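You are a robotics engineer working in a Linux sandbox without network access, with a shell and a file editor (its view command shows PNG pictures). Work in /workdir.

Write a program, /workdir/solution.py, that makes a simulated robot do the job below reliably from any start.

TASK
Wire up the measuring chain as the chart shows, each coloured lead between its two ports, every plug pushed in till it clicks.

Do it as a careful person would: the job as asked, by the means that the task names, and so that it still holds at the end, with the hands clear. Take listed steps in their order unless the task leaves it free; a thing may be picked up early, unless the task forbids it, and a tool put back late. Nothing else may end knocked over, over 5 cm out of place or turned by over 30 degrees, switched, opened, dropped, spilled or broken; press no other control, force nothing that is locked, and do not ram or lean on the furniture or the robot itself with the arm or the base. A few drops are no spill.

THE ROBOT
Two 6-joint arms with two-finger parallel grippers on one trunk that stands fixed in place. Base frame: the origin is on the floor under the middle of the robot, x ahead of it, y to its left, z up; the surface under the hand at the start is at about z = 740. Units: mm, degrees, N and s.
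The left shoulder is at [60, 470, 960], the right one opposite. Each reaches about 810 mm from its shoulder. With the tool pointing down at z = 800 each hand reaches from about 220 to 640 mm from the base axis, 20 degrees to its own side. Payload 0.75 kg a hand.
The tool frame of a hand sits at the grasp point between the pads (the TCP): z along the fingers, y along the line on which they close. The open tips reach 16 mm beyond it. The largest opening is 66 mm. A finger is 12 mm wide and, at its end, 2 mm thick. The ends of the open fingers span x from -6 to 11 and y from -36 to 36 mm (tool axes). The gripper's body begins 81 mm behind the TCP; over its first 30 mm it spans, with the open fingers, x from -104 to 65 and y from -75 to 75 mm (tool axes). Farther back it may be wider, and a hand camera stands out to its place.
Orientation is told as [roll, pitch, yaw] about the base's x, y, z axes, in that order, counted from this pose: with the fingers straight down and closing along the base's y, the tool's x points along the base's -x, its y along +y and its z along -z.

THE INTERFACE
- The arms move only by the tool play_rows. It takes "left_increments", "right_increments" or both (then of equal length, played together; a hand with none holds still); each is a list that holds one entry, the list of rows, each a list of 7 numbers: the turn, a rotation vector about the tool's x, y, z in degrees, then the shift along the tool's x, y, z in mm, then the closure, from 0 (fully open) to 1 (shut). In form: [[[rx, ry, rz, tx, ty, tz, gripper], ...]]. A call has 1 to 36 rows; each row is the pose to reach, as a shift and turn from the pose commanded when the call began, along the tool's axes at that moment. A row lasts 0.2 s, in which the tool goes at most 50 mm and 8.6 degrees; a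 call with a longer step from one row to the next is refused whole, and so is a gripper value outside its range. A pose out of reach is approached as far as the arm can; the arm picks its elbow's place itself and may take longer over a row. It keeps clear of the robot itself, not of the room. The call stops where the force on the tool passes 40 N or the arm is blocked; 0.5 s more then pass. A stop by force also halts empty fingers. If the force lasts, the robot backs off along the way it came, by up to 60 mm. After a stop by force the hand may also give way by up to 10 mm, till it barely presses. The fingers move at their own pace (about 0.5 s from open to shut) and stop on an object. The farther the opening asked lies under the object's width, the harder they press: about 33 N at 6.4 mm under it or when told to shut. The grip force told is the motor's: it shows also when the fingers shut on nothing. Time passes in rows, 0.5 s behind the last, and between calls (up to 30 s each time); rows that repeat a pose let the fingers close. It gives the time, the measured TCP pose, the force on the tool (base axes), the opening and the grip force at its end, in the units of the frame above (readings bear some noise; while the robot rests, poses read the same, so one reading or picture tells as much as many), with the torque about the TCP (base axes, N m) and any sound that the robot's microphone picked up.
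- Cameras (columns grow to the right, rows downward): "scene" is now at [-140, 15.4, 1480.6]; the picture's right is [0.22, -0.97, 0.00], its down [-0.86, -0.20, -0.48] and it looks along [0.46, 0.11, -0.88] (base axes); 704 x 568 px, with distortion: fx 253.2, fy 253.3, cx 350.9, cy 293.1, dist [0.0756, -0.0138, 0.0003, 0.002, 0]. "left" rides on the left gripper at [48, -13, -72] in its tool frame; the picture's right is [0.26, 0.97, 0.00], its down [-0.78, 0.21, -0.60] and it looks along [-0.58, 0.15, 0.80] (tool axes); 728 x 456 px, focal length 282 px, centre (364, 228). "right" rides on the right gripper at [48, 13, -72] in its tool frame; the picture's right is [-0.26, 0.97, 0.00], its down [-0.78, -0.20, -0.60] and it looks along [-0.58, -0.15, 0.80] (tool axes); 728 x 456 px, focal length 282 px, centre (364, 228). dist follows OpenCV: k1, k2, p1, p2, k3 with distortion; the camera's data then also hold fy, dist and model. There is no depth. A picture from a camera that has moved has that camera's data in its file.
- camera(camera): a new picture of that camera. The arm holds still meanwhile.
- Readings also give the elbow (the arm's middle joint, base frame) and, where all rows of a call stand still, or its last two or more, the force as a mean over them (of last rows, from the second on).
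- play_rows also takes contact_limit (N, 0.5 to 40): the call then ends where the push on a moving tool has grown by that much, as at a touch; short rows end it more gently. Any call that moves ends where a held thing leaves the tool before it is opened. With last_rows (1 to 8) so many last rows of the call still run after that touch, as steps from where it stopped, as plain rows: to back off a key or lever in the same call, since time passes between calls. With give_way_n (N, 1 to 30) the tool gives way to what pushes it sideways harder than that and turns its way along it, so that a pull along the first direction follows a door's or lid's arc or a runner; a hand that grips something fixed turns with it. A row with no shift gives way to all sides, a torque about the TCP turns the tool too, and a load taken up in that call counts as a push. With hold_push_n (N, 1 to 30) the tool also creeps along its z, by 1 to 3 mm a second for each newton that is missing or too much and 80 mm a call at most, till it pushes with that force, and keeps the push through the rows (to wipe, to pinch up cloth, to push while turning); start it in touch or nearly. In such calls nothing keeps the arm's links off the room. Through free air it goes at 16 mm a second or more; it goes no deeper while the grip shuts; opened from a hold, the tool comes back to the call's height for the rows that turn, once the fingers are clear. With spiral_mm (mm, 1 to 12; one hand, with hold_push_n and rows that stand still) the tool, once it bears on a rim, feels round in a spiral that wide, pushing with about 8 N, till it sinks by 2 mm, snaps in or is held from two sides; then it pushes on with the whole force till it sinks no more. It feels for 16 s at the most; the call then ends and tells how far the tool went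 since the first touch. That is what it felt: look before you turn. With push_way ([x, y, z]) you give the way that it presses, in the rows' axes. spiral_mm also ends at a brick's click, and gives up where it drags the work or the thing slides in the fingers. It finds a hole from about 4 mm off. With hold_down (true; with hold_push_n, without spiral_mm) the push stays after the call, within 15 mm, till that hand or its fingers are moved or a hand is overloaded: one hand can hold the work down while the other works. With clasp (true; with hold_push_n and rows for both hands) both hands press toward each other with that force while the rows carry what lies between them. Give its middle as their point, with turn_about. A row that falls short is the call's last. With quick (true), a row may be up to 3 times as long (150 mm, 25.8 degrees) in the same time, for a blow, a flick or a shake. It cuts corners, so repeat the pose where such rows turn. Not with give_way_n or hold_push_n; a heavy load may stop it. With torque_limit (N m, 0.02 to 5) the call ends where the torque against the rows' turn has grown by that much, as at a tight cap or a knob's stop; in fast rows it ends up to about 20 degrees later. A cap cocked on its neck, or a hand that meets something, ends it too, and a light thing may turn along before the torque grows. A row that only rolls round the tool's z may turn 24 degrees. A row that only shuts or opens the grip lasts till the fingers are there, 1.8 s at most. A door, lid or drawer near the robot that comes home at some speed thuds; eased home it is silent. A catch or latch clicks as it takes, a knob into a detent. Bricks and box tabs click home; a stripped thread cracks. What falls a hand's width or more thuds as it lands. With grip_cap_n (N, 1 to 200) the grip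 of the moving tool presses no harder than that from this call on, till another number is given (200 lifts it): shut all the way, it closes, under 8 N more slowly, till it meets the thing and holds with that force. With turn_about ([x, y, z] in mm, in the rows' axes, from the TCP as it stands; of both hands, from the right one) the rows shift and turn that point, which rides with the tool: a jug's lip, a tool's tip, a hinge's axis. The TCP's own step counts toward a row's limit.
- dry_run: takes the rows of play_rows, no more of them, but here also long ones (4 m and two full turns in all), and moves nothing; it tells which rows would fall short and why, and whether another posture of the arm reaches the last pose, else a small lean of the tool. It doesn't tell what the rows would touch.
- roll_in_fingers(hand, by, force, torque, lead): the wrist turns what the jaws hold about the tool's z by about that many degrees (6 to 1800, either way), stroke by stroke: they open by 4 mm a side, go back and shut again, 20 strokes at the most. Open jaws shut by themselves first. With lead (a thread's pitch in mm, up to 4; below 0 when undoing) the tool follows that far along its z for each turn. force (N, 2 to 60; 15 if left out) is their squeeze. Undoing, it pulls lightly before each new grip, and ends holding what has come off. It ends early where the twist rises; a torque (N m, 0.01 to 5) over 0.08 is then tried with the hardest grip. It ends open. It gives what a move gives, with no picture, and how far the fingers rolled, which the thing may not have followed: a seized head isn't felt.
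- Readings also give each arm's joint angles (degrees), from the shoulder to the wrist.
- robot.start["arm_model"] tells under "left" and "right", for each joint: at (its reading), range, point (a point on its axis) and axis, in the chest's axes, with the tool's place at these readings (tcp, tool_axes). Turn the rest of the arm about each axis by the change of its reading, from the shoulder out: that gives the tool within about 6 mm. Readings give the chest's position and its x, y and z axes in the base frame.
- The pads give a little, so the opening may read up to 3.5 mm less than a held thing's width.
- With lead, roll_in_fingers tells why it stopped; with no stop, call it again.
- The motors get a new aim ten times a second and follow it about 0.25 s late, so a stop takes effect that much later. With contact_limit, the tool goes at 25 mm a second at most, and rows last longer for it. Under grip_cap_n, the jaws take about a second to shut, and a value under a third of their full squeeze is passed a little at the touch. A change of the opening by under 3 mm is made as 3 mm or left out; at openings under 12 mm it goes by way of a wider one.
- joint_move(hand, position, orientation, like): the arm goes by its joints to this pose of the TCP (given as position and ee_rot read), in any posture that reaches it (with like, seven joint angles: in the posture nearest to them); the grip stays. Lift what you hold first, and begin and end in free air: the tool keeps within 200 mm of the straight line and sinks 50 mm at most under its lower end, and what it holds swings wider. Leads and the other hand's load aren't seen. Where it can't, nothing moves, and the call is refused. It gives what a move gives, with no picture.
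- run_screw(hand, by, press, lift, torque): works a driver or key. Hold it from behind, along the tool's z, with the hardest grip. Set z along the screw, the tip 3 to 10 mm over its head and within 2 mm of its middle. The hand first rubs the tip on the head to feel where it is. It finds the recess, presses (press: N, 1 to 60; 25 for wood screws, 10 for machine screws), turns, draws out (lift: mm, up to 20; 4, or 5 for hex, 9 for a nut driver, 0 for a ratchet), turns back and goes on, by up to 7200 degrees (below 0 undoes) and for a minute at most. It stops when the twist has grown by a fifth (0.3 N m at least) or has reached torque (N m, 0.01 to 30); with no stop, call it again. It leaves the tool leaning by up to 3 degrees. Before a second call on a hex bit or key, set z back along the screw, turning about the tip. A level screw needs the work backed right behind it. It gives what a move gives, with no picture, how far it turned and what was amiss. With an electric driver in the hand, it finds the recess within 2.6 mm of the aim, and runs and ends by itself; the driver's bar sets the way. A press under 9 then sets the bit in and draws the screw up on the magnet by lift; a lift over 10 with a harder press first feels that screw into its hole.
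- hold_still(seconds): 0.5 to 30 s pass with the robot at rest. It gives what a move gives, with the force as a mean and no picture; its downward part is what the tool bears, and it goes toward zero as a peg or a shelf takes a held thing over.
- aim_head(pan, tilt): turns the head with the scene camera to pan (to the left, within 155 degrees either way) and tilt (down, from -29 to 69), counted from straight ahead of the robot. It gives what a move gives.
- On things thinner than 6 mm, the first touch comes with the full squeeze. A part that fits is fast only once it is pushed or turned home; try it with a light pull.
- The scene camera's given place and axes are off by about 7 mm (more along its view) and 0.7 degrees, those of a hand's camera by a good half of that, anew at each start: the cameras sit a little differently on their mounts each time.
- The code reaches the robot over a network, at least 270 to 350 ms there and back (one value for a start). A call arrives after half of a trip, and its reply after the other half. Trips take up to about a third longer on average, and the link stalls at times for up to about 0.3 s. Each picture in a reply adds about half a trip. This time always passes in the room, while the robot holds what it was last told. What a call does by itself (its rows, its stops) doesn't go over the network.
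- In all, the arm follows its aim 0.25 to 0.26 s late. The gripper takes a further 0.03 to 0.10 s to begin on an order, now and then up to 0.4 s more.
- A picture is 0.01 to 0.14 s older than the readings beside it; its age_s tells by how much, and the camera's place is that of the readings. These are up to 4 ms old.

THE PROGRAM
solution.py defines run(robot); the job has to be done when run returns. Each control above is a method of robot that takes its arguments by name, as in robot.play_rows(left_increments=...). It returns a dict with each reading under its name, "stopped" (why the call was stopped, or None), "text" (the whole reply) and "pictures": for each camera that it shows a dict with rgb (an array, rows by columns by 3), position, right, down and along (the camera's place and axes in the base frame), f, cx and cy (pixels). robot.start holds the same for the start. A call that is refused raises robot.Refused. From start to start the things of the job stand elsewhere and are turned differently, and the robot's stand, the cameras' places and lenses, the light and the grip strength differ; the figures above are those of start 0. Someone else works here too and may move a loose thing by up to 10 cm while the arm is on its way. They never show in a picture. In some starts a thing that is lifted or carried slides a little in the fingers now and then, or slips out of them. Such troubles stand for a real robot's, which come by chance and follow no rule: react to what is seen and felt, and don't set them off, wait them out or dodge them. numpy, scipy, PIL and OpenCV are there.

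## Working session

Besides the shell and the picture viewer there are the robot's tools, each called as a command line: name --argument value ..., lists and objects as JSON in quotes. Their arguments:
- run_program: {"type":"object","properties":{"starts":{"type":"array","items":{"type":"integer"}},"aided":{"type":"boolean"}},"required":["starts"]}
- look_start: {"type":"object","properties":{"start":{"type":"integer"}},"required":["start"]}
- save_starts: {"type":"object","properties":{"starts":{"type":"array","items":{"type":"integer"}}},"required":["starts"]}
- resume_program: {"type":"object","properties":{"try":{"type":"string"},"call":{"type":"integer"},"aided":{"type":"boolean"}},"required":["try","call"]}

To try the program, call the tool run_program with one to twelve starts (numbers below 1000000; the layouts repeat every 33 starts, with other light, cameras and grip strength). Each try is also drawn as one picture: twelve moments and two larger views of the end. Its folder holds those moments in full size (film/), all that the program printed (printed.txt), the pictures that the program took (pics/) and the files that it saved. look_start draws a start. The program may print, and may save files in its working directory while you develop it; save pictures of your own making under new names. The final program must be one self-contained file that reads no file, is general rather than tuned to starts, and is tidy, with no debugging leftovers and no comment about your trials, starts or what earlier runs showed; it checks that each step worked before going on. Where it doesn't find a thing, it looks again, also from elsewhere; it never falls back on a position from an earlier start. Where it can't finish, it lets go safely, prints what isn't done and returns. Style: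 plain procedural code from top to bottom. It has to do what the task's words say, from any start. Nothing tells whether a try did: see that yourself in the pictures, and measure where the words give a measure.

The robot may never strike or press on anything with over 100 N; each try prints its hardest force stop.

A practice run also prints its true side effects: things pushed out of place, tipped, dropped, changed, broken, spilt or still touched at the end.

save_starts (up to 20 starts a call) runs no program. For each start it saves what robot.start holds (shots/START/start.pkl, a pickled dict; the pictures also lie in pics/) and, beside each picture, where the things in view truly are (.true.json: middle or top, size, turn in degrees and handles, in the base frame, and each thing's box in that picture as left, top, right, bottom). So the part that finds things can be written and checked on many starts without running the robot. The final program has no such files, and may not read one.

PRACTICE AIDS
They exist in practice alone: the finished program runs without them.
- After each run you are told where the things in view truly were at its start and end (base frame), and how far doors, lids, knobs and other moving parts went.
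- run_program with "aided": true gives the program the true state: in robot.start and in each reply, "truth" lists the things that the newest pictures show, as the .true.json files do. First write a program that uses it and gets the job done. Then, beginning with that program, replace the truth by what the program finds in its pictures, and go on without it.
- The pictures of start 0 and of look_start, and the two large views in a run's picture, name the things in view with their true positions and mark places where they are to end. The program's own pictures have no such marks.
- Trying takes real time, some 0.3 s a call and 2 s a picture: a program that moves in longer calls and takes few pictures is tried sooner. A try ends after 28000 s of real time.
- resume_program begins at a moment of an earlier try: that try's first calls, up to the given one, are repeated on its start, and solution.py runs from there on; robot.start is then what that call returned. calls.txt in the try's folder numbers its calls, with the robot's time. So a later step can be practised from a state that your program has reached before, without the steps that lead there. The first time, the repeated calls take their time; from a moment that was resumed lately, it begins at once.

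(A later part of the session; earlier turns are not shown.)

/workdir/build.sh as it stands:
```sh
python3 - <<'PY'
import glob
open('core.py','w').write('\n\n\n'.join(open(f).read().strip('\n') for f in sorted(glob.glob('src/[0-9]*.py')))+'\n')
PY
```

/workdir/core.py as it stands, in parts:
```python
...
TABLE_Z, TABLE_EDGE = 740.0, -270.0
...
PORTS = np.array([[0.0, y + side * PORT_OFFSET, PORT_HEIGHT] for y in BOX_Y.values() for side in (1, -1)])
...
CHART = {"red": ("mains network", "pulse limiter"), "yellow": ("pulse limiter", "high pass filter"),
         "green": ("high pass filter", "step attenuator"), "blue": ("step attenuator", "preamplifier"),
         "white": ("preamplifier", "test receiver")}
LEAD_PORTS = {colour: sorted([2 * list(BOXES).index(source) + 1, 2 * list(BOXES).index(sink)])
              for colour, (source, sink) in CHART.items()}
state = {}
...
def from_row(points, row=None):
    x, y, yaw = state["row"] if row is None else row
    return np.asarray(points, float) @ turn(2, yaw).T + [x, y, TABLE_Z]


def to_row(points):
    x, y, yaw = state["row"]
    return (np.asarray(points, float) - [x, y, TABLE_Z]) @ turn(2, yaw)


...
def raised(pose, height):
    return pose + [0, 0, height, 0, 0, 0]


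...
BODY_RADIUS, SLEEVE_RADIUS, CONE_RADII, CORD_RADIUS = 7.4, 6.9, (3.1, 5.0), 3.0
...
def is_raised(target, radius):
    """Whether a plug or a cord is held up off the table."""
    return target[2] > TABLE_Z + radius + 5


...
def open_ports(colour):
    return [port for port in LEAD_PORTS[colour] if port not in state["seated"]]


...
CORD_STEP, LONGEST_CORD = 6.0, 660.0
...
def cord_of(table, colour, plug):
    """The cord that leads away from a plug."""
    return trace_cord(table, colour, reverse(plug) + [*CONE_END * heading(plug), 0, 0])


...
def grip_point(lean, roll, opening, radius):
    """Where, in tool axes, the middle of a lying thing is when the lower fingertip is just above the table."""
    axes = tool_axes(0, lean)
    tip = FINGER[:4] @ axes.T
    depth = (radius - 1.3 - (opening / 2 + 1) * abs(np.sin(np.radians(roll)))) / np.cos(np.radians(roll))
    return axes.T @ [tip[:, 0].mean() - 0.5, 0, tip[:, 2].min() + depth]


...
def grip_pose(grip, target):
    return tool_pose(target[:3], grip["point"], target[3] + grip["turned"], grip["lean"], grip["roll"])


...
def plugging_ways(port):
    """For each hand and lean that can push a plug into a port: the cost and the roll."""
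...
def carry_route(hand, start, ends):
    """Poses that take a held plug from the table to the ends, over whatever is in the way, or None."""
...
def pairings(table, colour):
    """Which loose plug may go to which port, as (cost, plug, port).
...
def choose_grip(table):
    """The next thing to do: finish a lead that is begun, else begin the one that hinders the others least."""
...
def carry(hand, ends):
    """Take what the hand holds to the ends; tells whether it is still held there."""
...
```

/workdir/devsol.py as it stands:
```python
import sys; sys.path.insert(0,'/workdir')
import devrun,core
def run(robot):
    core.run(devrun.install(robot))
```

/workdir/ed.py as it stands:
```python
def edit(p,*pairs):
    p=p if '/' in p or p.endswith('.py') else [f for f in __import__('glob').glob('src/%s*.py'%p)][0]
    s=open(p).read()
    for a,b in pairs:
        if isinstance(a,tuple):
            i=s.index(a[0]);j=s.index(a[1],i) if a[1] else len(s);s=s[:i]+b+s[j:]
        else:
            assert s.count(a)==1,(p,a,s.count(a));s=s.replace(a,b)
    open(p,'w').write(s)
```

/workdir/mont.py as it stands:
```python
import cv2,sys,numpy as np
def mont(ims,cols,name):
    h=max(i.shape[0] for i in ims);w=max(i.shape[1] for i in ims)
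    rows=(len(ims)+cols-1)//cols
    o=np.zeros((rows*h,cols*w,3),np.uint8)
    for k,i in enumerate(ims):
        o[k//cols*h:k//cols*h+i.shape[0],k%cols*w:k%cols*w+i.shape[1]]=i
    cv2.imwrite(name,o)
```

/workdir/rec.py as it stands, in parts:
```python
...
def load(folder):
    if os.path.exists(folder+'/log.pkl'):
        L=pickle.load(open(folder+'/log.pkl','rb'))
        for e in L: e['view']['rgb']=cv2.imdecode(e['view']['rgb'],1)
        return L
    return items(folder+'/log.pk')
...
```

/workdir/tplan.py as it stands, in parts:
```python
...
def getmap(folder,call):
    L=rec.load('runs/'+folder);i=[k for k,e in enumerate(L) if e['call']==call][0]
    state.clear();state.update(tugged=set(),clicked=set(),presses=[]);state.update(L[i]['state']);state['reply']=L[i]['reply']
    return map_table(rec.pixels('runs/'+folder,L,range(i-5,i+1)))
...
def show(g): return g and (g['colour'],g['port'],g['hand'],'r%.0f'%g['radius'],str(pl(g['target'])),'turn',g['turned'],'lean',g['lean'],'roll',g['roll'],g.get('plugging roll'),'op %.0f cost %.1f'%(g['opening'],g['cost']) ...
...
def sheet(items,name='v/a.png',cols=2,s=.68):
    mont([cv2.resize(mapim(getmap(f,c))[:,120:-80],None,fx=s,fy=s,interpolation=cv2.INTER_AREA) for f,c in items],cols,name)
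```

View /workdir/v/a.png

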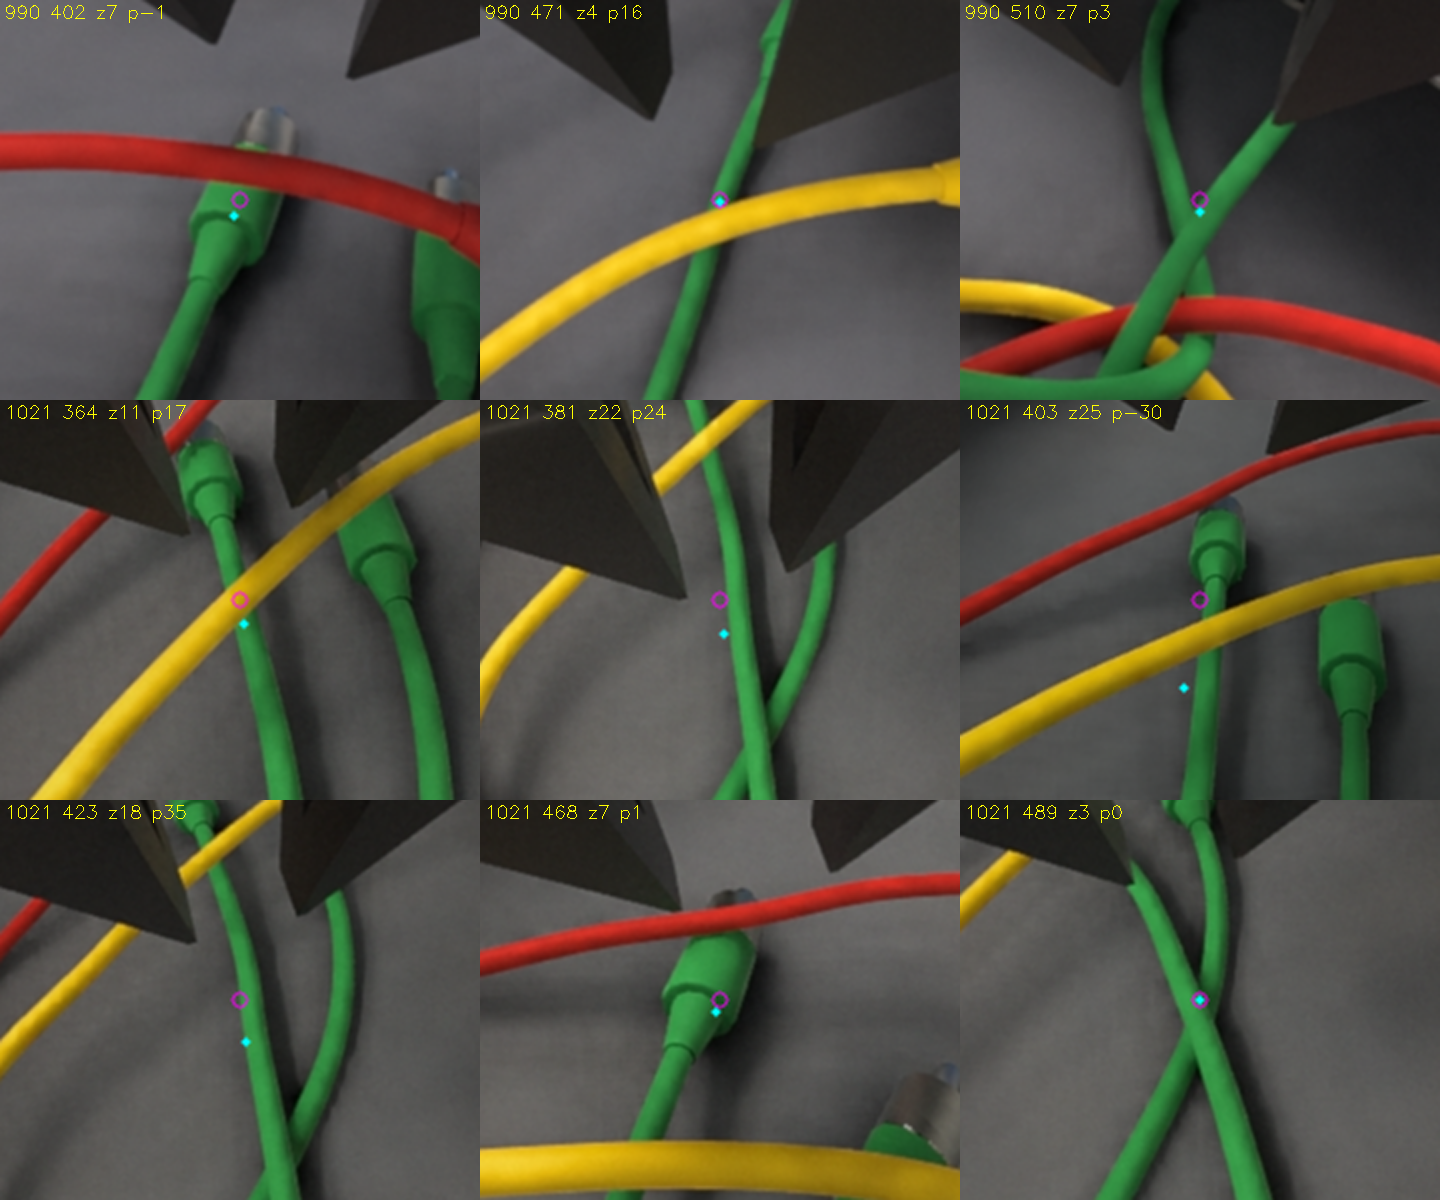

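```bash
cd /workdir && python3 - <<'EOF'
import json,glob
for s in range(33):
    T=json.load(open(glob.glob(f'/workdir/shots/{s}/pics/*scene.true.json')[0]))['things']
    z=[(t['name'][:5],t['top_z']) for t in T if 'lead' in t['name'] and t['top_z']>762]
    if z:print(s,z)
EOF
grep -A6 "^@364\|^@381\|^@403\|^@423\|^@468\|^@489" runs/031_start1021/trace.txt | grep -v "^@\|GRIP" | cut -c1-170
```

```text
19 [('green', 842.0)]
20 [('white', 806.0)]
26 [('green', 773.0)]
  @367 again None
  @367 take 17.0 0.0 None
  -> failed [1, 2, 4, 5, 6, 7, 9, 10]
  @384 again [4.  0.4 0.  0.  0. ]
  @387 run_in [ 0.1 -0.1  0.9] [-0.1 -0.6  1.1  0.7 -0.8  0. ]
  @389 take 0.0 25.9 None
  -> failed [1, 2, 4, 5, 6, 7, 9, 10]
  @406 again [ 2.  -0.2  0.   0.   0. ]
  @407 run_in [-1.2 -1.5  1.5] [-0.1  0.3 -0.   0.1 -0.3 -0.2]
  @409 take 0.0 26.0 None
  -> failed [1, 2, 4, 5, 6, 7, 9, 10]
  @426 again [2.  0.1 0.  0.  0. ]
  @429 run_in [ 1.2 -0.3 -0.7] [ 0.  -0.1  0.5  1.  -0.4 -0.6]
  @431 take 0.0 26.2 None
  -> failed [1, 2, 4, 5, 6, 7, 9, 10]
--
  @471 again [-4.1  2.2  1.8 -4.2 -4.2]
  @473 run_in [ 0.2 -2.  -1. ] [-0.3 -0.4  1.3  0.4 -0.6 -0.5]
  @475 take 0.0 25.5 None
  -> failed [1, 2, 4, 5, 6, 7, 9, 10]
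  @492 again [-1.  0.  0.  0.  0.]
  @494 run_in [ 0.8  0.5 -0.9] [-0.4  0.   0.9  0.3  0.1 -0.4]
  @496 take 4.1 32.7 [-0.1 -0.  -0.4]
   # 497 play_rows ['stopped in row 13 (right hand): the force on the tool passed its limit at 50 N (the readings are from after th']
```

```bash
cd /workdir && cat > /tmp/e.py <<'EOF'
import sys; sys.path.insert(0,'/workdir')
from ed import edit
edit('50',
('''            room = min(target[2] - TABLE_Z - 3, BODY_RADIUS) if is_raised(target, radius) else radius
''',''),
('''    grips = []
    for turned in turns:
''','''    depth = radius
    if radius == CORD_RADIUS and is_raised(target, radius):
        depth = min(target[2] - TABLE_Z, 20)
    grips = []
    for turned in turns:
'''),
('grip_point(lean, roll, opening, max(room, radius))','grip_point(lean, roll, opening, depth)'),
('def plan_shift(table, colour, plug, cord, port, plugging):\n    """The best way to lay or drag a plug to where it can be taken better, or None."""',
 'def plan_shift(table, colour, plug, cord, port, plugging, hoist=0):\n    """The best way to lay or drag a plug to where it can be taken better, or None; hoist is a height to pass on the way."""'),
('''                if carry_route(hand, grip_pose(grip, grip["target"]), [end]):
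                    best = dict(grip, cost=total, port=port, end=end, place=places[number])
''','''                top = np.array([*from_row([TABLE_EDGE + 40, to_row((origin + places[number])[:3] / 2)[1], hoist]), *end[3:]])
                via = [top] if hoist else []
                if carry_route(hand, grip_pose(grip, grip["target"]), via + [end]):
                    best = dict(grip, cost=total, port=port, via=via, end=end, place=places[number])
'''),
('def inside_loop(colour, plug):','''def plan_hoisting(table, colour):
    """For a loose lead that is draped over an instrument, a grip that lifts it off; else None."""
    plugs = [plug for _, plug in table["plugs"][colour] if to_row(plug[:3])[0] > -150]
    if len(plugs) < 2 or len(open_ports(colour)) < 2 or sum(old["colour"] == colour for old in state["failures"]) > 3:
        return None
    cords = [cord_of(table, colour, plug) for plug in plugs]
    mostly_hidden = CORD_STEP * sum(map(len, cords)) < np.ptp(PORTS[LEAD_PORTS[colour], 1])
    if not (mostly_hidden and all(cord and to_row(cord[-1][:3])[0] > -30 for cord in cords)):
        return None
    port = min(pairings(table, colour), key=lambda pairing: pairing[0])[2]
    nearest_first = np.argsort([abs(to_row(cord[-1][:3])[1] - PORTS[port, 1]) for cord in cords])
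    grips = (plan_shift(table, colour, plugs[number], [], port, plugging_ways(port), hoist)
             for number in nearest_first for hoist in (360, 300, 240))
    return next((grip for grip in grips if grip is not None), None)


def inside_loop(colour, plug):'''),
('''    """The next thing to do: finish a lead that is begun, else begin the one that hinders the others least."""
''','''    """The next thing to do: free a draped lead, finish one that is begun, or begin the one that hinders the others least."""
    for colour in CHART:
        grip = plan_hoisting(table, colour)
        if grip is not None:
            return grip
'''),
)
edit('60',('carry(hand, [raised(grip["end"], 12), grip["end"]])','carry(hand, [*grip["via"], raised(grip["end"], 12), grip["end"]])'))
EOF
python3 /tmp/e.py; sh build.sh; python3 lint.py core.py; cat > /tmp/a.py <<'EOF'
import sys;sys.path.insert(0,'/workdir')
from tplan import *
for f in ('031_start1009','031_start19','028_start20','031_start1021'):
    tb=getmap(f,70);t=time.time();g=choose_grip(tb);print(show(g),g.get('via'),g.get('end'),time.time()-t)
EOF
python3 /tmp/a.py
```

```text
unused run
undefined set()
state keys {'seated': 12, 'meant': 4, 'failures': 5, 'row': 17, 'reply': 5, 'presses': 6, 'closure': 3, 'clicks': 5, 'aim': 7, 'errors': 8, 'goal': 13, 'robot': 2, 'doubtful': 10, 'tugged': 4, 'clicked': 5, 'rough row': 2, 'sightings': 4, 'mount': 2, 'grey': 2}
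1704 lines; over 120/140/150: [51, 0, 0] 130
blank runs []
('green', 8, 'left', 'r7', '[-82 309 123]', 'turn', 0, 'lean', 15, 'roll', -8, None, 'op 20 cost 7.6', (None, '[-180  -25  -80]')) [array([ 312.6,  109.6, 1100. ,  -80.3,   15. ,    0. ])] [361.5 -57.2 760.5 -80.3  15.    0. ] 1.7087087631225586
('green', 8, 'left', 'r7', '[-82 308 125]', 'turn', 0, 'lean', 15, 'roll', -8, None, 'op 20 cost 7.6', (None, '[-180  -25  -80]')) [array([ 312.6,  109.6, 1100. ,  -80.4,   15. ,    0. ])] [361.4 -56.8 760.5 -80.4  15.    0. ] 1.6903553009033203
('yellow', 2, 'right', 'r7', '[-194 -195   86]', 'turn', 0, 'lean', 0, 'roll', 0, None, 'op 26 cost 3.0', (None, '[-200  125   61]')) [] [293.9  51.  758.8  60.6   0.    0. ] 2.6507115364074707
('blue', 9, 'right', 'r7', '[-144  130   92]', 'turn', 0, 'lean', 32, 'roll', 0, -24, 'op 26 cost 1.2', False) None None 2.8277742862701416
```

```bash
cd /workdir && cat > /tmp/e.py <<'EOF'
import sys; sys.path.insert(0,'/workdir')
from ed import edit
edit('50',
('''    depth = radius
    if radius == CORD_RADIUS and is_raised(target, radius):
        depth = min(target[2] - TABLE_Z, 20)
    grips = []
    for turned in turns:
''','''    grips = []
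    for turned in turns:
        depth = radius
        if radius == CORD_RADIUS and is_raised(target, radius):
            depth = min(target[2] - TABLE_Z, 8 if turned % 180 else 20)
'''))
EOF
python3 /tmp/e.py; sh build.sh; python3 mock.py 2>&1 | tail -3; cp devsol.py solution.py
```

```text
Not done: the blue lead is not clicked into the preamplifier's input.
Not done: the blue lead is not clicked into the step attenuator's output.
Not done: the white lead is not clicked into the test receiver's input.
```

run_program --starts '[1009,52,85,1012,1014,1022]' --aided true

```text
start 1009: the program ran to its end; ended at 1214 s after 521 calls; force stops 0; side effects: none; picture: runs/032_start1009/film.png
truly, at the start (base frame, mm): red coaxial lead middle [444.0, 282.0, 743.0]; red coaxial plug middle [437.0, 408.0, 747.0], turned 16.0 degrees; red coaxial plug middle [481.0, 403.0, 747.0], turned 143.0 degrees; yellow coaxial lead middle [355.0, -344.0, 743.0]; yellow coaxial plug middle [352.0, -227.0, 747.0], turned 44.0 degrees; yellow coaxial plug middle [395.0, -240.0, 747.0], turned 159.0 degrees; green coaxial lead middle [561.0, 190.0, 790.0]; green coaxial plug middle [460.0, 283.0, 748.0], turned 32.0 degrees; green coaxial plug middle [496.0, 308.0, 747.0], turned 39.0 degrees; blue coaxial lead middle [456.0, -132.0, 743.0]; blue coaxial plug middle [439.0, -19.0, 747.0], turned 55.0 degrees; blue coaxial plug middle [484.0, -21.0, 747.0], turned 163.0 degrees; white coaxial lead middle [468.0, -285.0, 744.0]; white coaxial plug middle [471.0, -156.0, 748.0], turned -93.0 degrees; white coaxial plug middle [508.0, -168.0, 747.0], turned 150.0 degrees
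truly, at the end (base frame, mm): red coaxial lead middle [416.0, 180.0, 761.0]; red coaxial plug middle [530.0, 288.0, 782.0], turned 52.0 degrees; red coaxial plug middle [530.0, 71.0, 782.0], turned 83.0 degrees; yellow coaxial lead middle [428.0, 110.0, 763.0]; yellow coaxial plug middle [530.0, 210.0, 782.0], turned -81.0 degrees; yellow coaxial plug middle [529.0, 10.0, 782.0], turned -78.0 degrees; green coaxial lead middle [418.0, -55.0, 763.0]; green coaxial plug middle [529.0, -209.0, 781.0], turned 90.0 degrees; green coaxial plug middle [529.0, 148.0, 782.0], turned -88.0 degrees; blue coaxial lead middle [430.0, -163.0, 765.0]; blue coaxial plug middle [530.0, -70.0, 782.0], turned 91.0 degrees; blue coaxial plug middle [529.0, -270.0, 783.0], turned 97.0 degrees; white coaxial lead middle [415.0, -243.0, 766.0]; white coaxial plug middle [530.0, -131.0, 782.0], turned -87.0 degrees; white coaxial plug middle [530.0, -349.0, 782.0], turned -91.0 degrees
All ten plugs have clicked home.

start 52: the program ran to its end; ended at 2007 s after 849 calls; force stops 2, the hardest at 40 N; side effects: none; picture: runs/032_start52/film.png
truly, at the start (base frame, mm): red coaxial lead middle [444.0, 281.0, 743.0]; red coaxial plug middle [437.0, 408.0, 747.0], turned 16.0 degrees; red coaxial plug middle [481.0, 403.0, 747.0], turned 143.0 degrees; yellow coaxial lead middle [355.0, -344.0, 743.0]; yellow coaxial plug middle [352.0, -227.0, 747.0], turned 44.0 degrees; yellow coaxial plug middle [395.0, -240.0, 747.0], turned 159.0 degrees; green coaxial lead middle [561.0, 190.0, 790.0]; green coaxial plug middle [460.0, 283.0, 748.0], turned 32.0 degrees; green coaxial plug middle [497.0, 307.0, 747.0], turned 39.0 degrees; blue coaxial lead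 middle [456.0, -132.0, 743.0]; blue coaxial plug middle [439.0, -19.0, 747.0], turned 55.0 degrees; blue coaxial plug middle [484.0, -21.0, 747.0], turned 163.0 degrees; white coaxial lead middle [467.0, -285.0, 744.0]; white coaxial plug middle [471.0, -156.0, 748.0], turned -93.0 degrees; white coaxial plug middle [508.0, -168.0, 747.0], turned 150.0 degrees
truly, at the end (base frame, mm): red coaxial lead middle [416.0, 180.0, 762.0]; red coaxial plug middle [530.0, 289.0, 782.0], turned 86.0 degrees; red coaxial plug middle [530.0, 71.0, 782.0], turned 88.0 degrees; yellow coaxial lead middle [429.0, 110.0, 763.0]; yellow coaxial plug middle [530.0, 211.0, 782.0], turned -88.0 degrees; yellow coaxial plug middle [530.0, 9.0, 782.0], turned 89.0 degrees; green coaxial lead middle [421.0, -53.0, 756.0]; green coaxial plug middle [529.0, -209.0, 781.0], turned 89.0 degrees; green coaxial plug middle [530.0, 149.0, 782.0], turned -90.0 degrees; blue coaxial lead middle [469.0, -149.0, 792.0]; blue coaxial plug middle [530.0, -69.0, 782.0], turned 91.0 degrees; blue coaxial plug middle [529.0, -271.0, 782.0], turned 95.0 degrees; white coaxial lead middle [497.0, -207.0, 787.0]; white coaxial plug middle [529.0, -132.0, 781.0], turned 93.0 degrees; white coaxial plug middle [530.0, -349.0, 782.0], turned -90.0 degrees
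All ten plugs have clicked home.

start 85: the program ran to its end; ended at 1190 s after 518 calls; force stops 0; side effects: none; picture: runs/032_start85/film.png
truly, at the start (base frame, mm): red coaxial lead middle [444.0, 281.0, 743.0]; red coaxial plug middle [437.0, 408.0, 747.0], turned 16.0 degrees; red coaxial plug middle [481.0, 403.0, 747.0], turned 143.0 degrees; yellow coaxial lead middle [355.0, -344.0, 743.0]; yellow coaxial plug middle [352.0, -227.0, 747.0], turned 44.0 degrees; yellow coaxial plug middle [395.0, -240.0, 747.0], turned 159.0 degrees; green coaxial lead middle [561.0, 190.0, 790.0]; green coaxial plug middle [460.0, 283.0, 748.0], turned 32.0 degrees; green coaxial plug middle [497.0, 307.0, 747.0], turned 39.0 degrees; blue coaxial lead middle [456.0, -132.0, 743.0]; blue coaxial plug middle [439.0, -19.0, 747.0], turned 55.0 degrees; blue coaxial plug middle [484.0, -21.0, 747.0], turned 163.0 degrees; white coaxial lead middle [467.0, -285.0, 744.0]; white coaxial plug middle [471.0, -156.0, 748.0], turned -93.0 degrees; white coaxial plug middle [508.0, -168.0, 747.0], turned 150.0 degrees
truly, at the end (base frame, mm): red coaxial lead middle [416.0, 180.0, 762.0]; red coaxial plug middle [530.0, 288.0, 782.0], turned 80.0 degrees; red coaxial plug middle [530.0, 71.0, 782.0], turned 83.0 degrees; yellow coaxial lead middle [428.0, 109.0, 763.0]; yellow coaxial plug middle [529.0, 210.0, 782.0], turned -79.0 degrees; yellow coaxial plug middle [530.0, 9.0, 782.0], turned -83.0 degrees; green coaxial lead middle [418.0, -62.0, 761.0]; green coaxial plug middle [529.0, -210.0, 782.0], turned 92.0 degrees; green coaxial plug middle [529.0, 148.0, 782.0], turned -88.0 degrees; blue coaxial lead middle [431.0, -163.0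, 762.0]; blue coaxial plug middle [529.0, -70.0, 782.0], turned 89.0 degrees; blue coaxial plug middle [529.0, -272.0, 782.0], turned 91.0 degrees; white coaxial lead middle [444.0, -215.0, 776.0]; white coaxial plug middle [530.0, -132.0, 782.0], turned 92.0 degrees; white coaxial plug middle [529.0, -349.0, 782.0], turned 89.0 degrees
All ten plugs have clicked home.

start 1012: the program ran to its end; ended at 2094 s after 932 calls; force stops 0; side effects: none; picture: runs/032_start1012/film.png
truly, at the start (base frame, mm): red coaxial lead middle [386.0, 211.0, 743.0]; red coaxial plug middle [372.0, 316.0, 747.0], turned 76.0 degrees; red coaxial plug middle [411.0, 337.0, 747.0], turned 66.0 degrees; yellow coaxial lead middle [267.0, -434.0, 743.0]; yellow coaxial plug middle [279.0, -321.0, 747.0], turned -2.0 degrees; yellow coaxial plug middle [299.0, -328.0, 747.0], turned 167.0 degrees; green coaxial lead middle [435.0, 101.0, 743.0]; green coaxial plug middle [415.0, 258.0, 747.0], turned 174.0 degrees; green coaxial plug middle [459.0, 258.0, 747.0], turned 30.0 degrees; blue coaxial lead middle [366.0, -223.0, 746.0]; blue coaxial plug middle [294.0, -138.0, 747.0], turned -153.0 degrees; blue coaxial plug middle [332.0, -111.0, 747.0], turned -155.0 degrees; white coaxial lead middle [386.0, -281.0, 744.0]; white coaxial plug middle [405.0, -155.0, 748.0], turned -55.0 degrees; white coaxial plug middle [450.0, -171.0, 747.0], turned 143.0 degrees; wiring chart middle [777.0, -154.0, 898.0], turned -86.0 degrees
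truly, at the end (base frame, mm): red coaxial lead middle [386.0, 73.0, 763.0]; red coaxial plug middle [480.0, 188.0, 782.0], turned -85.0 degrees; red coaxial plug middle [479.0, -29.0, 782.0], turned -89.0 degrees; yellow coaxial lead middle [403.0, 25.0, 775.0]; yellow coaxial plug middle [480.0, 111.0, 783.0], turned -39.0 degrees; yellow coaxial plug middle [480.0, -91.0, 782.0], turned -87.0 degrees; green coaxial lead middle [440.0, 71.0, 750.0]; green coaxial plug middle [479.0, 50.0, 782.0], turned 90.0 degrees; green coaxial plug middle [459.0, 258.0, 748.0], turned 170.0 degrees; blue coaxial lead middle [386.0, -276.0, 777.0]; blue coaxial plug middle [480.0, -170.0, 782.0], turned 92.0 degrees; blue coaxial plug middle [479.0, -371.0, 782.0], turned -92.0 degrees; white coaxial lead middle [377.0, -339.0, 774.0]; white coaxial plug middle [479.0, -231.0, 782.0], turned 84.0 degrees; white coaxial plug middle [479.0, -449.0, 782.0], turned -90.0 degrees
Not done: the green lead is not clicked into the step attenuator's input.

start 1014: the program ran to its end; ended at 1601 s after 742 calls; force stops 0; side effects: none; picture: runs/032_start1014/film.png
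truly, at the start (base frame, mm): red coaxial lead middle [337.0, 60.0, 746.0]; red coaxial plug middle [275.0, 169.0, 747.0], turned 22.0 degrees; red coaxial plug middle [314.0, 185.0, 748.0], turned 13.0 degrees; yellow coaxial lead middle [234.0, -343.0, 743.0]; yellow coaxial plug middle [263.0, -232.0, 747.0], turned -25.0 degrees; yellow coaxial plug middle [303.0, -252.0, 747.0], turned -24.0 degrees; green coaxial lead middle [391.0, 102.0, 743.0]; green coaxial plug middle [396.0, 268.0, 747.0], turned 43.0 degrees; green coaxial plug middle [437.0, 245.0, 747.0], turned 97.0 degrees; blue coaxial lead middle [421.0, -73.0, 744.0]; blue coaxial plug middle [398.0, 31.0, 748.0], turned -17.0 degrees; blue coaxial plug middle [441.0, 47.0, 747.0], turned 162.0 degrees; white coaxial lead middle [456.0, -362.0, 743.0]; white coaxial plug middle [425.0, -240.0, 747.0], turned 178.0 degrees; white coaxial plug middle [468.0, -235.0, 747.0], turned 19.0 degrees; wiring chart middle [734.0, -72.0, 898.0], turned -92.0 degrees
truly, at the end (base frame, mm): red coaxial lead middle [370.0, 119.0, 769.0]; red coaxial plug middle [479.0, 238.0, 782.0], turned -9.0 degrees; red coaxial plug middle [479.0, 21.0, 781.0], turned -77.0 degrees; yellow coaxial lead middle [378.0, 57.0, 762.0]; yellow coaxial plug middle [479.0, 160.0, 782.0], turned 91.0 degrees; yellow coaxial plug middle [479.0, -41.0, 781.0], turned 81.0 degrees; green coaxial lead middle [352.0, -79.0, 757.0]; green coaxial plug middle [480.0, 98.0, 782.0], turned -85.0 degrees; green coaxial plug middle [480.0, -259.0, 782.0], turned -87.0 degrees; blue coaxial lead middle [447.0, -209.0, 757.0]; blue coaxial plug middle [480.0, -119.0, 782.0], turned -90.0 degrees; blue coaxial plug middle [480.0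, -321.0, 782.0], turned 95.0 degrees; white coaxial lead middle [393.0, -292.0, 763.0]; white coaxial plug middle [479.0, -399.0, 782.0], turned -89.0 degrees; white coaxial plug middle [480.0, -182.0, 782.0], turned 91.0 degrees
All ten plugs have clicked home.

start 1022: the program ran to its end; ended at 3201 s after 1402 calls; force stops 0; side effects: none; picture: runs/032_start1022/film.png
truly, at the start (base frame, mm): red coaxial lead middle [265.0, 319.0, 743.0]; red coaxial plug middle [225.0, 439.0, 747.0], turned 38.0 degrees; red coaxial plug middle [269.0, 445.0, 747.0], turned 76.0 degrees; yellow coaxial lead middle [257.0, -241.0, 743.0]; yellow coaxial plug middle [223.0, -131.0, 747.0], turned 38.0 degrees; yellow coaxial plug middle [267.0, -127.0, 747.0], turned 166.0 degrees; green coaxial lead middle [334.0, 122.0, 743.0]; green coaxial plug middle [365.0, 277.0, 747.0], turned 144.0 degrees; green coaxial plug middle [407.0, 262.0, 747.0], turned 19.0 degrees; blue coaxial lead middle [225.0, -25.0, 743.0]; blue coaxial plug middle [215.0, 89.0, 747.0], turned 121.0 degrees; blue coaxial plug middle [259.0, 84.0, 747.0], turned 142.0 degrees; white coaxial lead middle [367.0, -132.0, 743.0]; white coaxial plug middle [362.0, -6.0, 747.0], turned 153.0 degrees; white coaxial plug middle [405.0, -11.0, 747.0], turned 21.0 degrees; wiring chart middle [689.0, -37.0, 898.0], turned -86.0 degrees
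truly, at the end (base frame, mm): red coaxial lead middle [317.0, 220.0, 760.0]; red coaxial plug middle [429.0, 338.0, 782.0], turned -39.0 degrees; red coaxial plug middle [430.0, 121.0, 781.0], turned -72.0 degrees; yellow coaxial lead middle [327.0, 160.0, 770.0]; yellow coaxial plug middle [430.0, 260.0, 782.0], turned 91.0 degrees; yellow coaxial plug middle [430.0, 59.0, 782.0], turned 91.0 degrees; green coaxial lead middle [326.0, 11.0, 765.0]; green coaxial plug middle [430.0, 199.0, 782.0], turned 79.0 degrees; green coaxial plug middle [429.0, -160.0, 782.0], turned -84.0 degrees; blue coaxial lead middle [327.0, -122.0, 769.0]; blue coaxial plug middle [430.0, -19.0, 782.0], turned -91.0 degrees; blue coaxial plug middle [429.0, -221.0, 782.0], turned -94.0 degrees; white coaxial lead middle [351.0, -166.0, 773.0]; white coaxial plug middle [430.0, -81.0, 782.0], turned 90.0 degrees; white coaxial plug middle [430.0, -298.0, 782.0], turned 130.0 degrees; filament spool middle [330.0, -880.0, 961.0], turned -180.0 degrees
All ten plugs have clicked home.
```

```bash
cd /workdir && cp core.py solution.py; python3 tr.py 032_start1012 032_start1022 032_start1014 032_start52 | grep -v "pressed" | cut -c1-130
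```

```text
== 032_start1012
@70 r4 L P(-82,462,117) l20 $1.6 p3 ok
@99 r1 L P(-137,389,103) l20 $0.6 p5 ok
@132 y2 R C(-233,-247,426) t180 l20 $5.5 54.9>(-200,100,-81) w4.0 sh
@155 y2 L P(-263,78,221) l32 $0.2 p5 ok
@187 y5 R P(-200,9,235) l14 r-13 $4.9 p4 ok
@220 w10 R P(-46,-46,69) t-25 l15 $3.5 >(-120,75,119) sh
@241 w10 R P(-123,76,115) l20 $1.7 p3 ok
@271 w7 R C(-168,-98,423) l0 $5.1 72.9>(-100,-100,99) w3.8 sh
@293 w7 R P(-21,-136,45) t-25 l15 r-15 $5.0 >(-100,-50,99) w17.9! FAIL
@314 w7 R P(-24,-136,41) l14 r-13 $4.7 p5 ok
@345 b9 R P(-148,-44,89) l26 $1.3 p5 ok
@377 b6 R P(-194,-24,89) l32 $0.6 p4 ok
@410 g8 R C(-34,171,419) l20 $7.7 234.9>(-100,0,79) UNSEEN w17.5! FAIL
@427 g8 R C(-44,156,423) l20 $7.9 252.9>(-100,0,79) UNSEEN w17.2! FAIL
@444 g8 R C(-47,142,437) l40 $10.0 270.9>(-100,0,79) w0.0! FAIL
@466 g8 R C(-26,160,459) t140 l-20 $11.1 234.9>(-120,-25,99) UNSEEN w31.0! FAIL
@483 g8 R C(-46,140,429) l20 $9.6 270.9>(-100,0,79) UNSEEN w12.8! FAIL
@500 g8 R C(-43,156,418) l20 $11.4 252.9>(-100,0,79) UNSEEN w17.4! FAIL
@517 g8 R C(-42,155,434) t180 l-20 $11.5 252.9>(-100,0,79) UNSEEN w17.8! FAIL
@534 g8 R C(-37,171,413) l20 $10.2 234.9>(-100,0,79) UNSEEN w17.4! FAIL
@551 g8 R C(-36,170,428) l40 $10.9 234.9>(-100,0,79) w0.0! FAIL
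@572 g8 L C(-21,194,418) t-40 l40 $12.0 198.9>(-80,300,59) UNSEEN w30.5! FAIL
@589 g8 R C(-28,183,433) t-40 l40 $11.3 216.9>(-100,50,99) UNSEEN w30.6! FAIL
@606 g8 R C(-41,137,423) t180 l-20 $10.8 270.9>(-100,0,79) UNSEEN w17.3! FAIL
@623 g3 L P(-79,382,90) l32 r-7 $1.1 p4 ok
@654 g8 L C(-40,153,435) t180 l20 $17.5 252.9>(-80,325,79) UNSEEN w17.4! FAIL
@671 g8 L C(-44,158,419) t40 l-20 $20.1 252.9>(-80,350,59) UNSEEN w31.0! FAIL
@688 None
@700 None
@712 g8 L C(-38,157,414) t-140 l20 $23.3 252.9>(-80,325,79) w0.0! FAIL
@733 g8 R C(-43,158,412) t40 l40 $23.2 252.9>(-80,325,79) w0.0! FAIL
@755 g8 L C(-38,152,444) t180 l20 $25.5 252.9>(-80,325,79) UNSEEN w16.8! FAIL
@772 None
@784 None
@796 None
@808 g8 L C(-39,204,423) l0 $9.7 198.9>(-80,325,59) UNSEEN w17.4! FAIL
@825 g8 L C(-42,153,419) t40 l-20 $25.7 252.9>(-80,350,59) UNSEEN w30.7! FAIL
@842 None
@854 g8 R C(-38,152,426) t180 l-20 $27.7 252.9>(-80,325,79) UNSEEN w16.8! FAIL
@871 g8 L C(-43,173,433) t-40 l20 $16.0 234.9>(-80,325,59) w0.0! FAIL
@892 None
@904 None
@916 None
@928 None

== 032_start1022
@70 r4 L P(-175,419,98) l32 $0.4 p5 ok
@101 r1 L P(-214,353,92) l32 r13 $2.5 p4 ok
@132 g8 L P(-39,237,70) l15 r-8 $4.1 >(-140,-75,-80) sh
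@153 g8 L P(-68,18,259) l15 $2.7 >(-140,-75,-80) sh
@174 g8 L P(-90,3,242) l15 $2.6 >(-140,-75,-80) sh
@195 g8 L P(-89,4,242) l15 $2.6 >(-140,-75,-80) sh
@216 g8 L P(-89,3,242) l15 $2.6 >(-140,-75,-80) sh
@238 g8 L P(-90,1,253) l15 $2.6 >(-140,-75,-80) sh
@259 g8 L P(-85,7,243) l15 $2.6 >(-140,-75,-80) sh
@280 g8 L P(-103,-5,241) l15 $2.6 >(-140,-75,-80) sh
@302 g8 L P(-90,-1,243) l15 $2.6 >(-140,-75,-80) sh
@323 g8 L P(-87,2,247) l15 $2.6 >(-140,-75,-80) sh
@344 g8 L P(-89,1,244) l15 $2.7 >(-140,-75,-80) sh
@366 g8 L P(-102,-2,240) l15 $2.6 >(-140,-75,-80) sh
@387 g8 L P(-93,-1,243) l15 $2.7 >(-140,-75,-80) sh
@408 g8 L P(-100,-3,240) l15 $2.6 >(-140,-75,-80) sh
@429 g8 L P(-99,-1,241) l15 $2.6 >(-140,-75,-80) sh
@451 g8 L P(-96,-1,241) l15 $2.6 >(-140,-75,-80) sh
@472 g8 L P(-95,2,241) l15 $2.7 >(-140,-75,-80) sh
@493 g8 L P(-96,-1,241) l15 $2.6 >(-140,-75,-80) sh
@514 g8 L P(-114,-3,234) l15 $2.7 >(-140,-75,-80) sh
@535 g8 L P(-100,-1,239) l15 $2.6 >(-140,-75,-80) sh
@556 g8 L P(-112,-11,252) l15 $2.6 >(-140,-75,-80) sh
@577 g8 L P(-111,-1,233) l15 $2.6 >(-140,-75,-80) sh
@600 g8 L P(-111,-3,239) l15 $2.6 >(-140,-75,-80) sh
@621 g8 L P(-100,0,241) l15 $2.6 >(-140,-75,-80) sh
@642 g8 L P(-100,2,240) l15 $2.6 >(-140,-75,-80) sh
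@663 g8 L P(-110,-2,239) l15 $2.6 >(-140,-75,-80) sh
@684 g8 L P(-99,5,240) l15 $2.6 >(-140,-75,-80) sh
@705 g8 L P(-107,-3,240) l15 $2.6 >(-140,-75,-80) sh
@727 g8 L P(-100,4,240) l15 $2.6 >(-140,-75,-80) sh
@748 g8 L P(-114,-1,234) l15 $2.7 >(-140,-75,-80) sh
@769 g8 L P(-109,-5,240) l15 $2.6 >(-140,-75,-80) sh
@790 g8 L P(-105,-1,240) l15 $2.6 >(-140,-75,-80) sh
@811 g8 L P(-100,4,240) l15 $2.6 >(-140,-75,-80) sh
@832 g8 L P(-111,-3,240) l15 $2.6 >(-140,-75,-80) sh
@853 g8 L P(-105,-1,240) l15 $2.6 >(-140,-75,-80) sh
@875 g8 L P(-111,0,240) l15 $2.6 >(-140,-75,-80) sh
@896 g8 L P(-113,-2,241) l15 $2.6 >(-140,-75,-80) sh
@917 g8 L P(-108,-1,241) l15 $2.6 >(-140,-75,-80) sh
@938 g8 L P(-112,-10,244) l15 $2.7 >(-140,-75,-80) sh
@959 g8 L P(-113,-5,242) l15 $2.7 >(-140,-75,-80) sh
@980 g8 L P(-115,-8,242) l15 $2.8 >(-140,-75,-80) sh
@1001 g8 L P(-116,-10,243) l15 $2.8 >(-140,-75,-80) sh
@1022 g8 L P(-113,-8,243) l15 $2.7 >(-140,-75,-80) sh
@1044 g8 L P(-113,-6,243) l15 $2.7 >(-140,-75,-80) sh
@1065 g8 L P(-113,-3,242) l15 $2.7 >(-140,-75,-80) sh
@1086 g8 L P(-114,-7,243) l15 $2.7 >(-140,-75,-80) sh
@1108 g8 R P(-119,-10,252) l0 $2.8 >(-100,-325,-80) sh
@1129 g8 R P(-93,-312,239) l14 r7 $1.6 p4 ok
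@1158 g3 L P(-121,155,87) l32 $0.6 p4 ok
@1191 y2 R P(-220,-157,98) t25 l30 $3.6 >(-100,25,40) sh
@1213 y2 L P(-115,7,32) l32 $0.9 p4 ok
@1244 y5 L P(-121,-59,279) l32 $2.8 p4 ok
@1273 w10 R P(-40,-37,82) l20 r-7 $1.9 p4 ok
@1304 w7 R P(-66,-13,59) l26 $0.4 p5 ok
@1335 b9 R P(-224,67,99) l32 r13 $4.7 p4 ok
@1367 b6 R P(-218,-58,94) l32 r13 $1.7 p4 ok

== 032_start1014
@70 y2 R P(-234,-158,63) l0 $3.5 >(-200,-50,-60) sh
@91 y2 L P(-196,-56,317) l26 $0.5 p4 ok
@123 y5 R P(-215,33,262) l26 $0.6 p4 ok
@154 b9 R P(-54,122,89) l20 r-7 $2.5 p6 ok
@188 b6 R C(-141,42,468) l20 $4.8 54.9>(-140,-75,100) w3.0 sh
@209 b6 R P(-189,-85,125) l32 $0.4 FAIL
@230 b6 R P(-188,-83,128) l20 $1.6 p4 ok
@260 r4 L P(-179,261,107) l32 $0.5 p3 ok
@288 r1 L P(-221,245,86) l32 $0.6 p4 ok
@318 w10 R C(-67,-359,654) l40 $6.3 126.9>(-120,-200,-60) w3.3 sh
@339 w10 R P(-49,-150,13) l20 $1.4 UNSEEN w25.9! FAIL
@356 w10 R P(-49,-149,15) l0 $3.6 >(-100,-275,-100) UNSEEN w25.9! FAIL
@373 w10 R P(-50,-150,14) l32 r-7 $4.1 UNSEEN w22.2! FAIL
@390 w10 R P(-49,-150,14) l-15 $5.7 >(-100,-275,-100) UNSEEN w25.9! FAIL
@407 w10 R P(-24,-147,14) l20 $4.1 w3.7! FAIL
@428 w10 R P(-36,-124,5) l20 $1.4 p4 ok
@459 w7 R P(-85,-215,79) l20 $0.7 p4 ok
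@489 g8 L C(-61,281,447) t-40 l20 $6.4 36.9>(-140,-25,-80) w0.0! FAIL
@509 g8 L C(-78,280,450) l20 $5.6 54.9>(-140,25,-20) w4.1 sh
@531 g8 R C(-167,83,364) l0 $5.2 72.9>(-160,0,40) w1.9 sh
@553 g8 R P(-148,-63,3) l32 $0.9 p2X caughtF p5 ok
@595 g3 R C(-197,183,425) l20 $5.4 54.9>(-80,175,40) w0.0! FAIL
@617 g3 R C(-194,126,433) l20 $6.8 108.9>(-140,150,80) w3.7 sh
@639 g3 R C(-194,96,436) l20 $4.7 36.9>(-80,175,40) w4.1 sh
@661 g3 L P(-80,172,44) l32 $0.2 p4 ok

== 032_start52
@70 g8 L P(-82,307,126) l15 r-8 $7.6 >(-180,-25,-80) sh
@93 g8 R P(-184,-13,265) l14 $0.8 p4 ok
@124 g3 L P(-70,228,88) l20 $0.9 p5 ok
@156 r4 L P(-66,427,80) l32 r-7 $1.3 p5 ok
@187 r1 L P(-132,358,69) l26 $0.9 p5 ok
@221 y2 R P(-193,-202,80) l30 $3.5 >(-200,125,80) sh
@243 y2 L P(-202,125,67) l20 $0.6 p5 ok
@274 y5 L P(-164,15,286) l32 $1.1 p3 ok
@305 b9 R P(-61,3,88) l14 r-7 $1.5 p5 ok
@338 b6 R P(-91,-69,49) l20 $1.4 p4 ok
@371 w10 R C(-69,-185,411) l20 $4.8 36.9>(-120,-375,-100) w3.2 #378FORCE FAIL
@392 w10 R P(-60,-155,40) l20 r-7 $2.0 p4 ok
@425 w7 R C(-90,-68,382) l0 $7.5 72.9>(-80,-125,40) w3.0 sh
@448 w7 R C(-70,-161,367) l20 $4.9 36.9>(-120,-325,-100) w2.8 sh
@471 w7 R P(-88,-258,297) l26 $0.4 #483FORCE #488blk #493blk FAIL
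@509 w7 R C(-123,-139,495) l20 $5.4 72.9>(-120,-275,100) w2.0 sh
@533 w7 R P(-77,-236,12) l14 $1.2 w3.2! FAIL
@555 w7 R P(-74,-254,-3) l20 $0.6 UNSEEN w26.0! FAIL
@572 w7 R P(-75,-254,-2) l38 $2.9 w5.6! FAIL
@594 w7 R C(-105,-176,467) l20 $5.3 36.9>(-120,-350,-100) w2.8 sh
@618 w7 R P(-135,-232,225) l26 r-7 $1.2 p5 ok
```

```bash
cd /workdir && python3 - <<'EOF'
from tplan import *
sheet([('032_start1012',70),('032_start1012',410),('032_start1012',654),('032_start1022',132),('032_start1022',174),('032_start1014',339),('032_start52',371),('032_start52',471)],s=.72)
EOF
```

```text
(no output)
```

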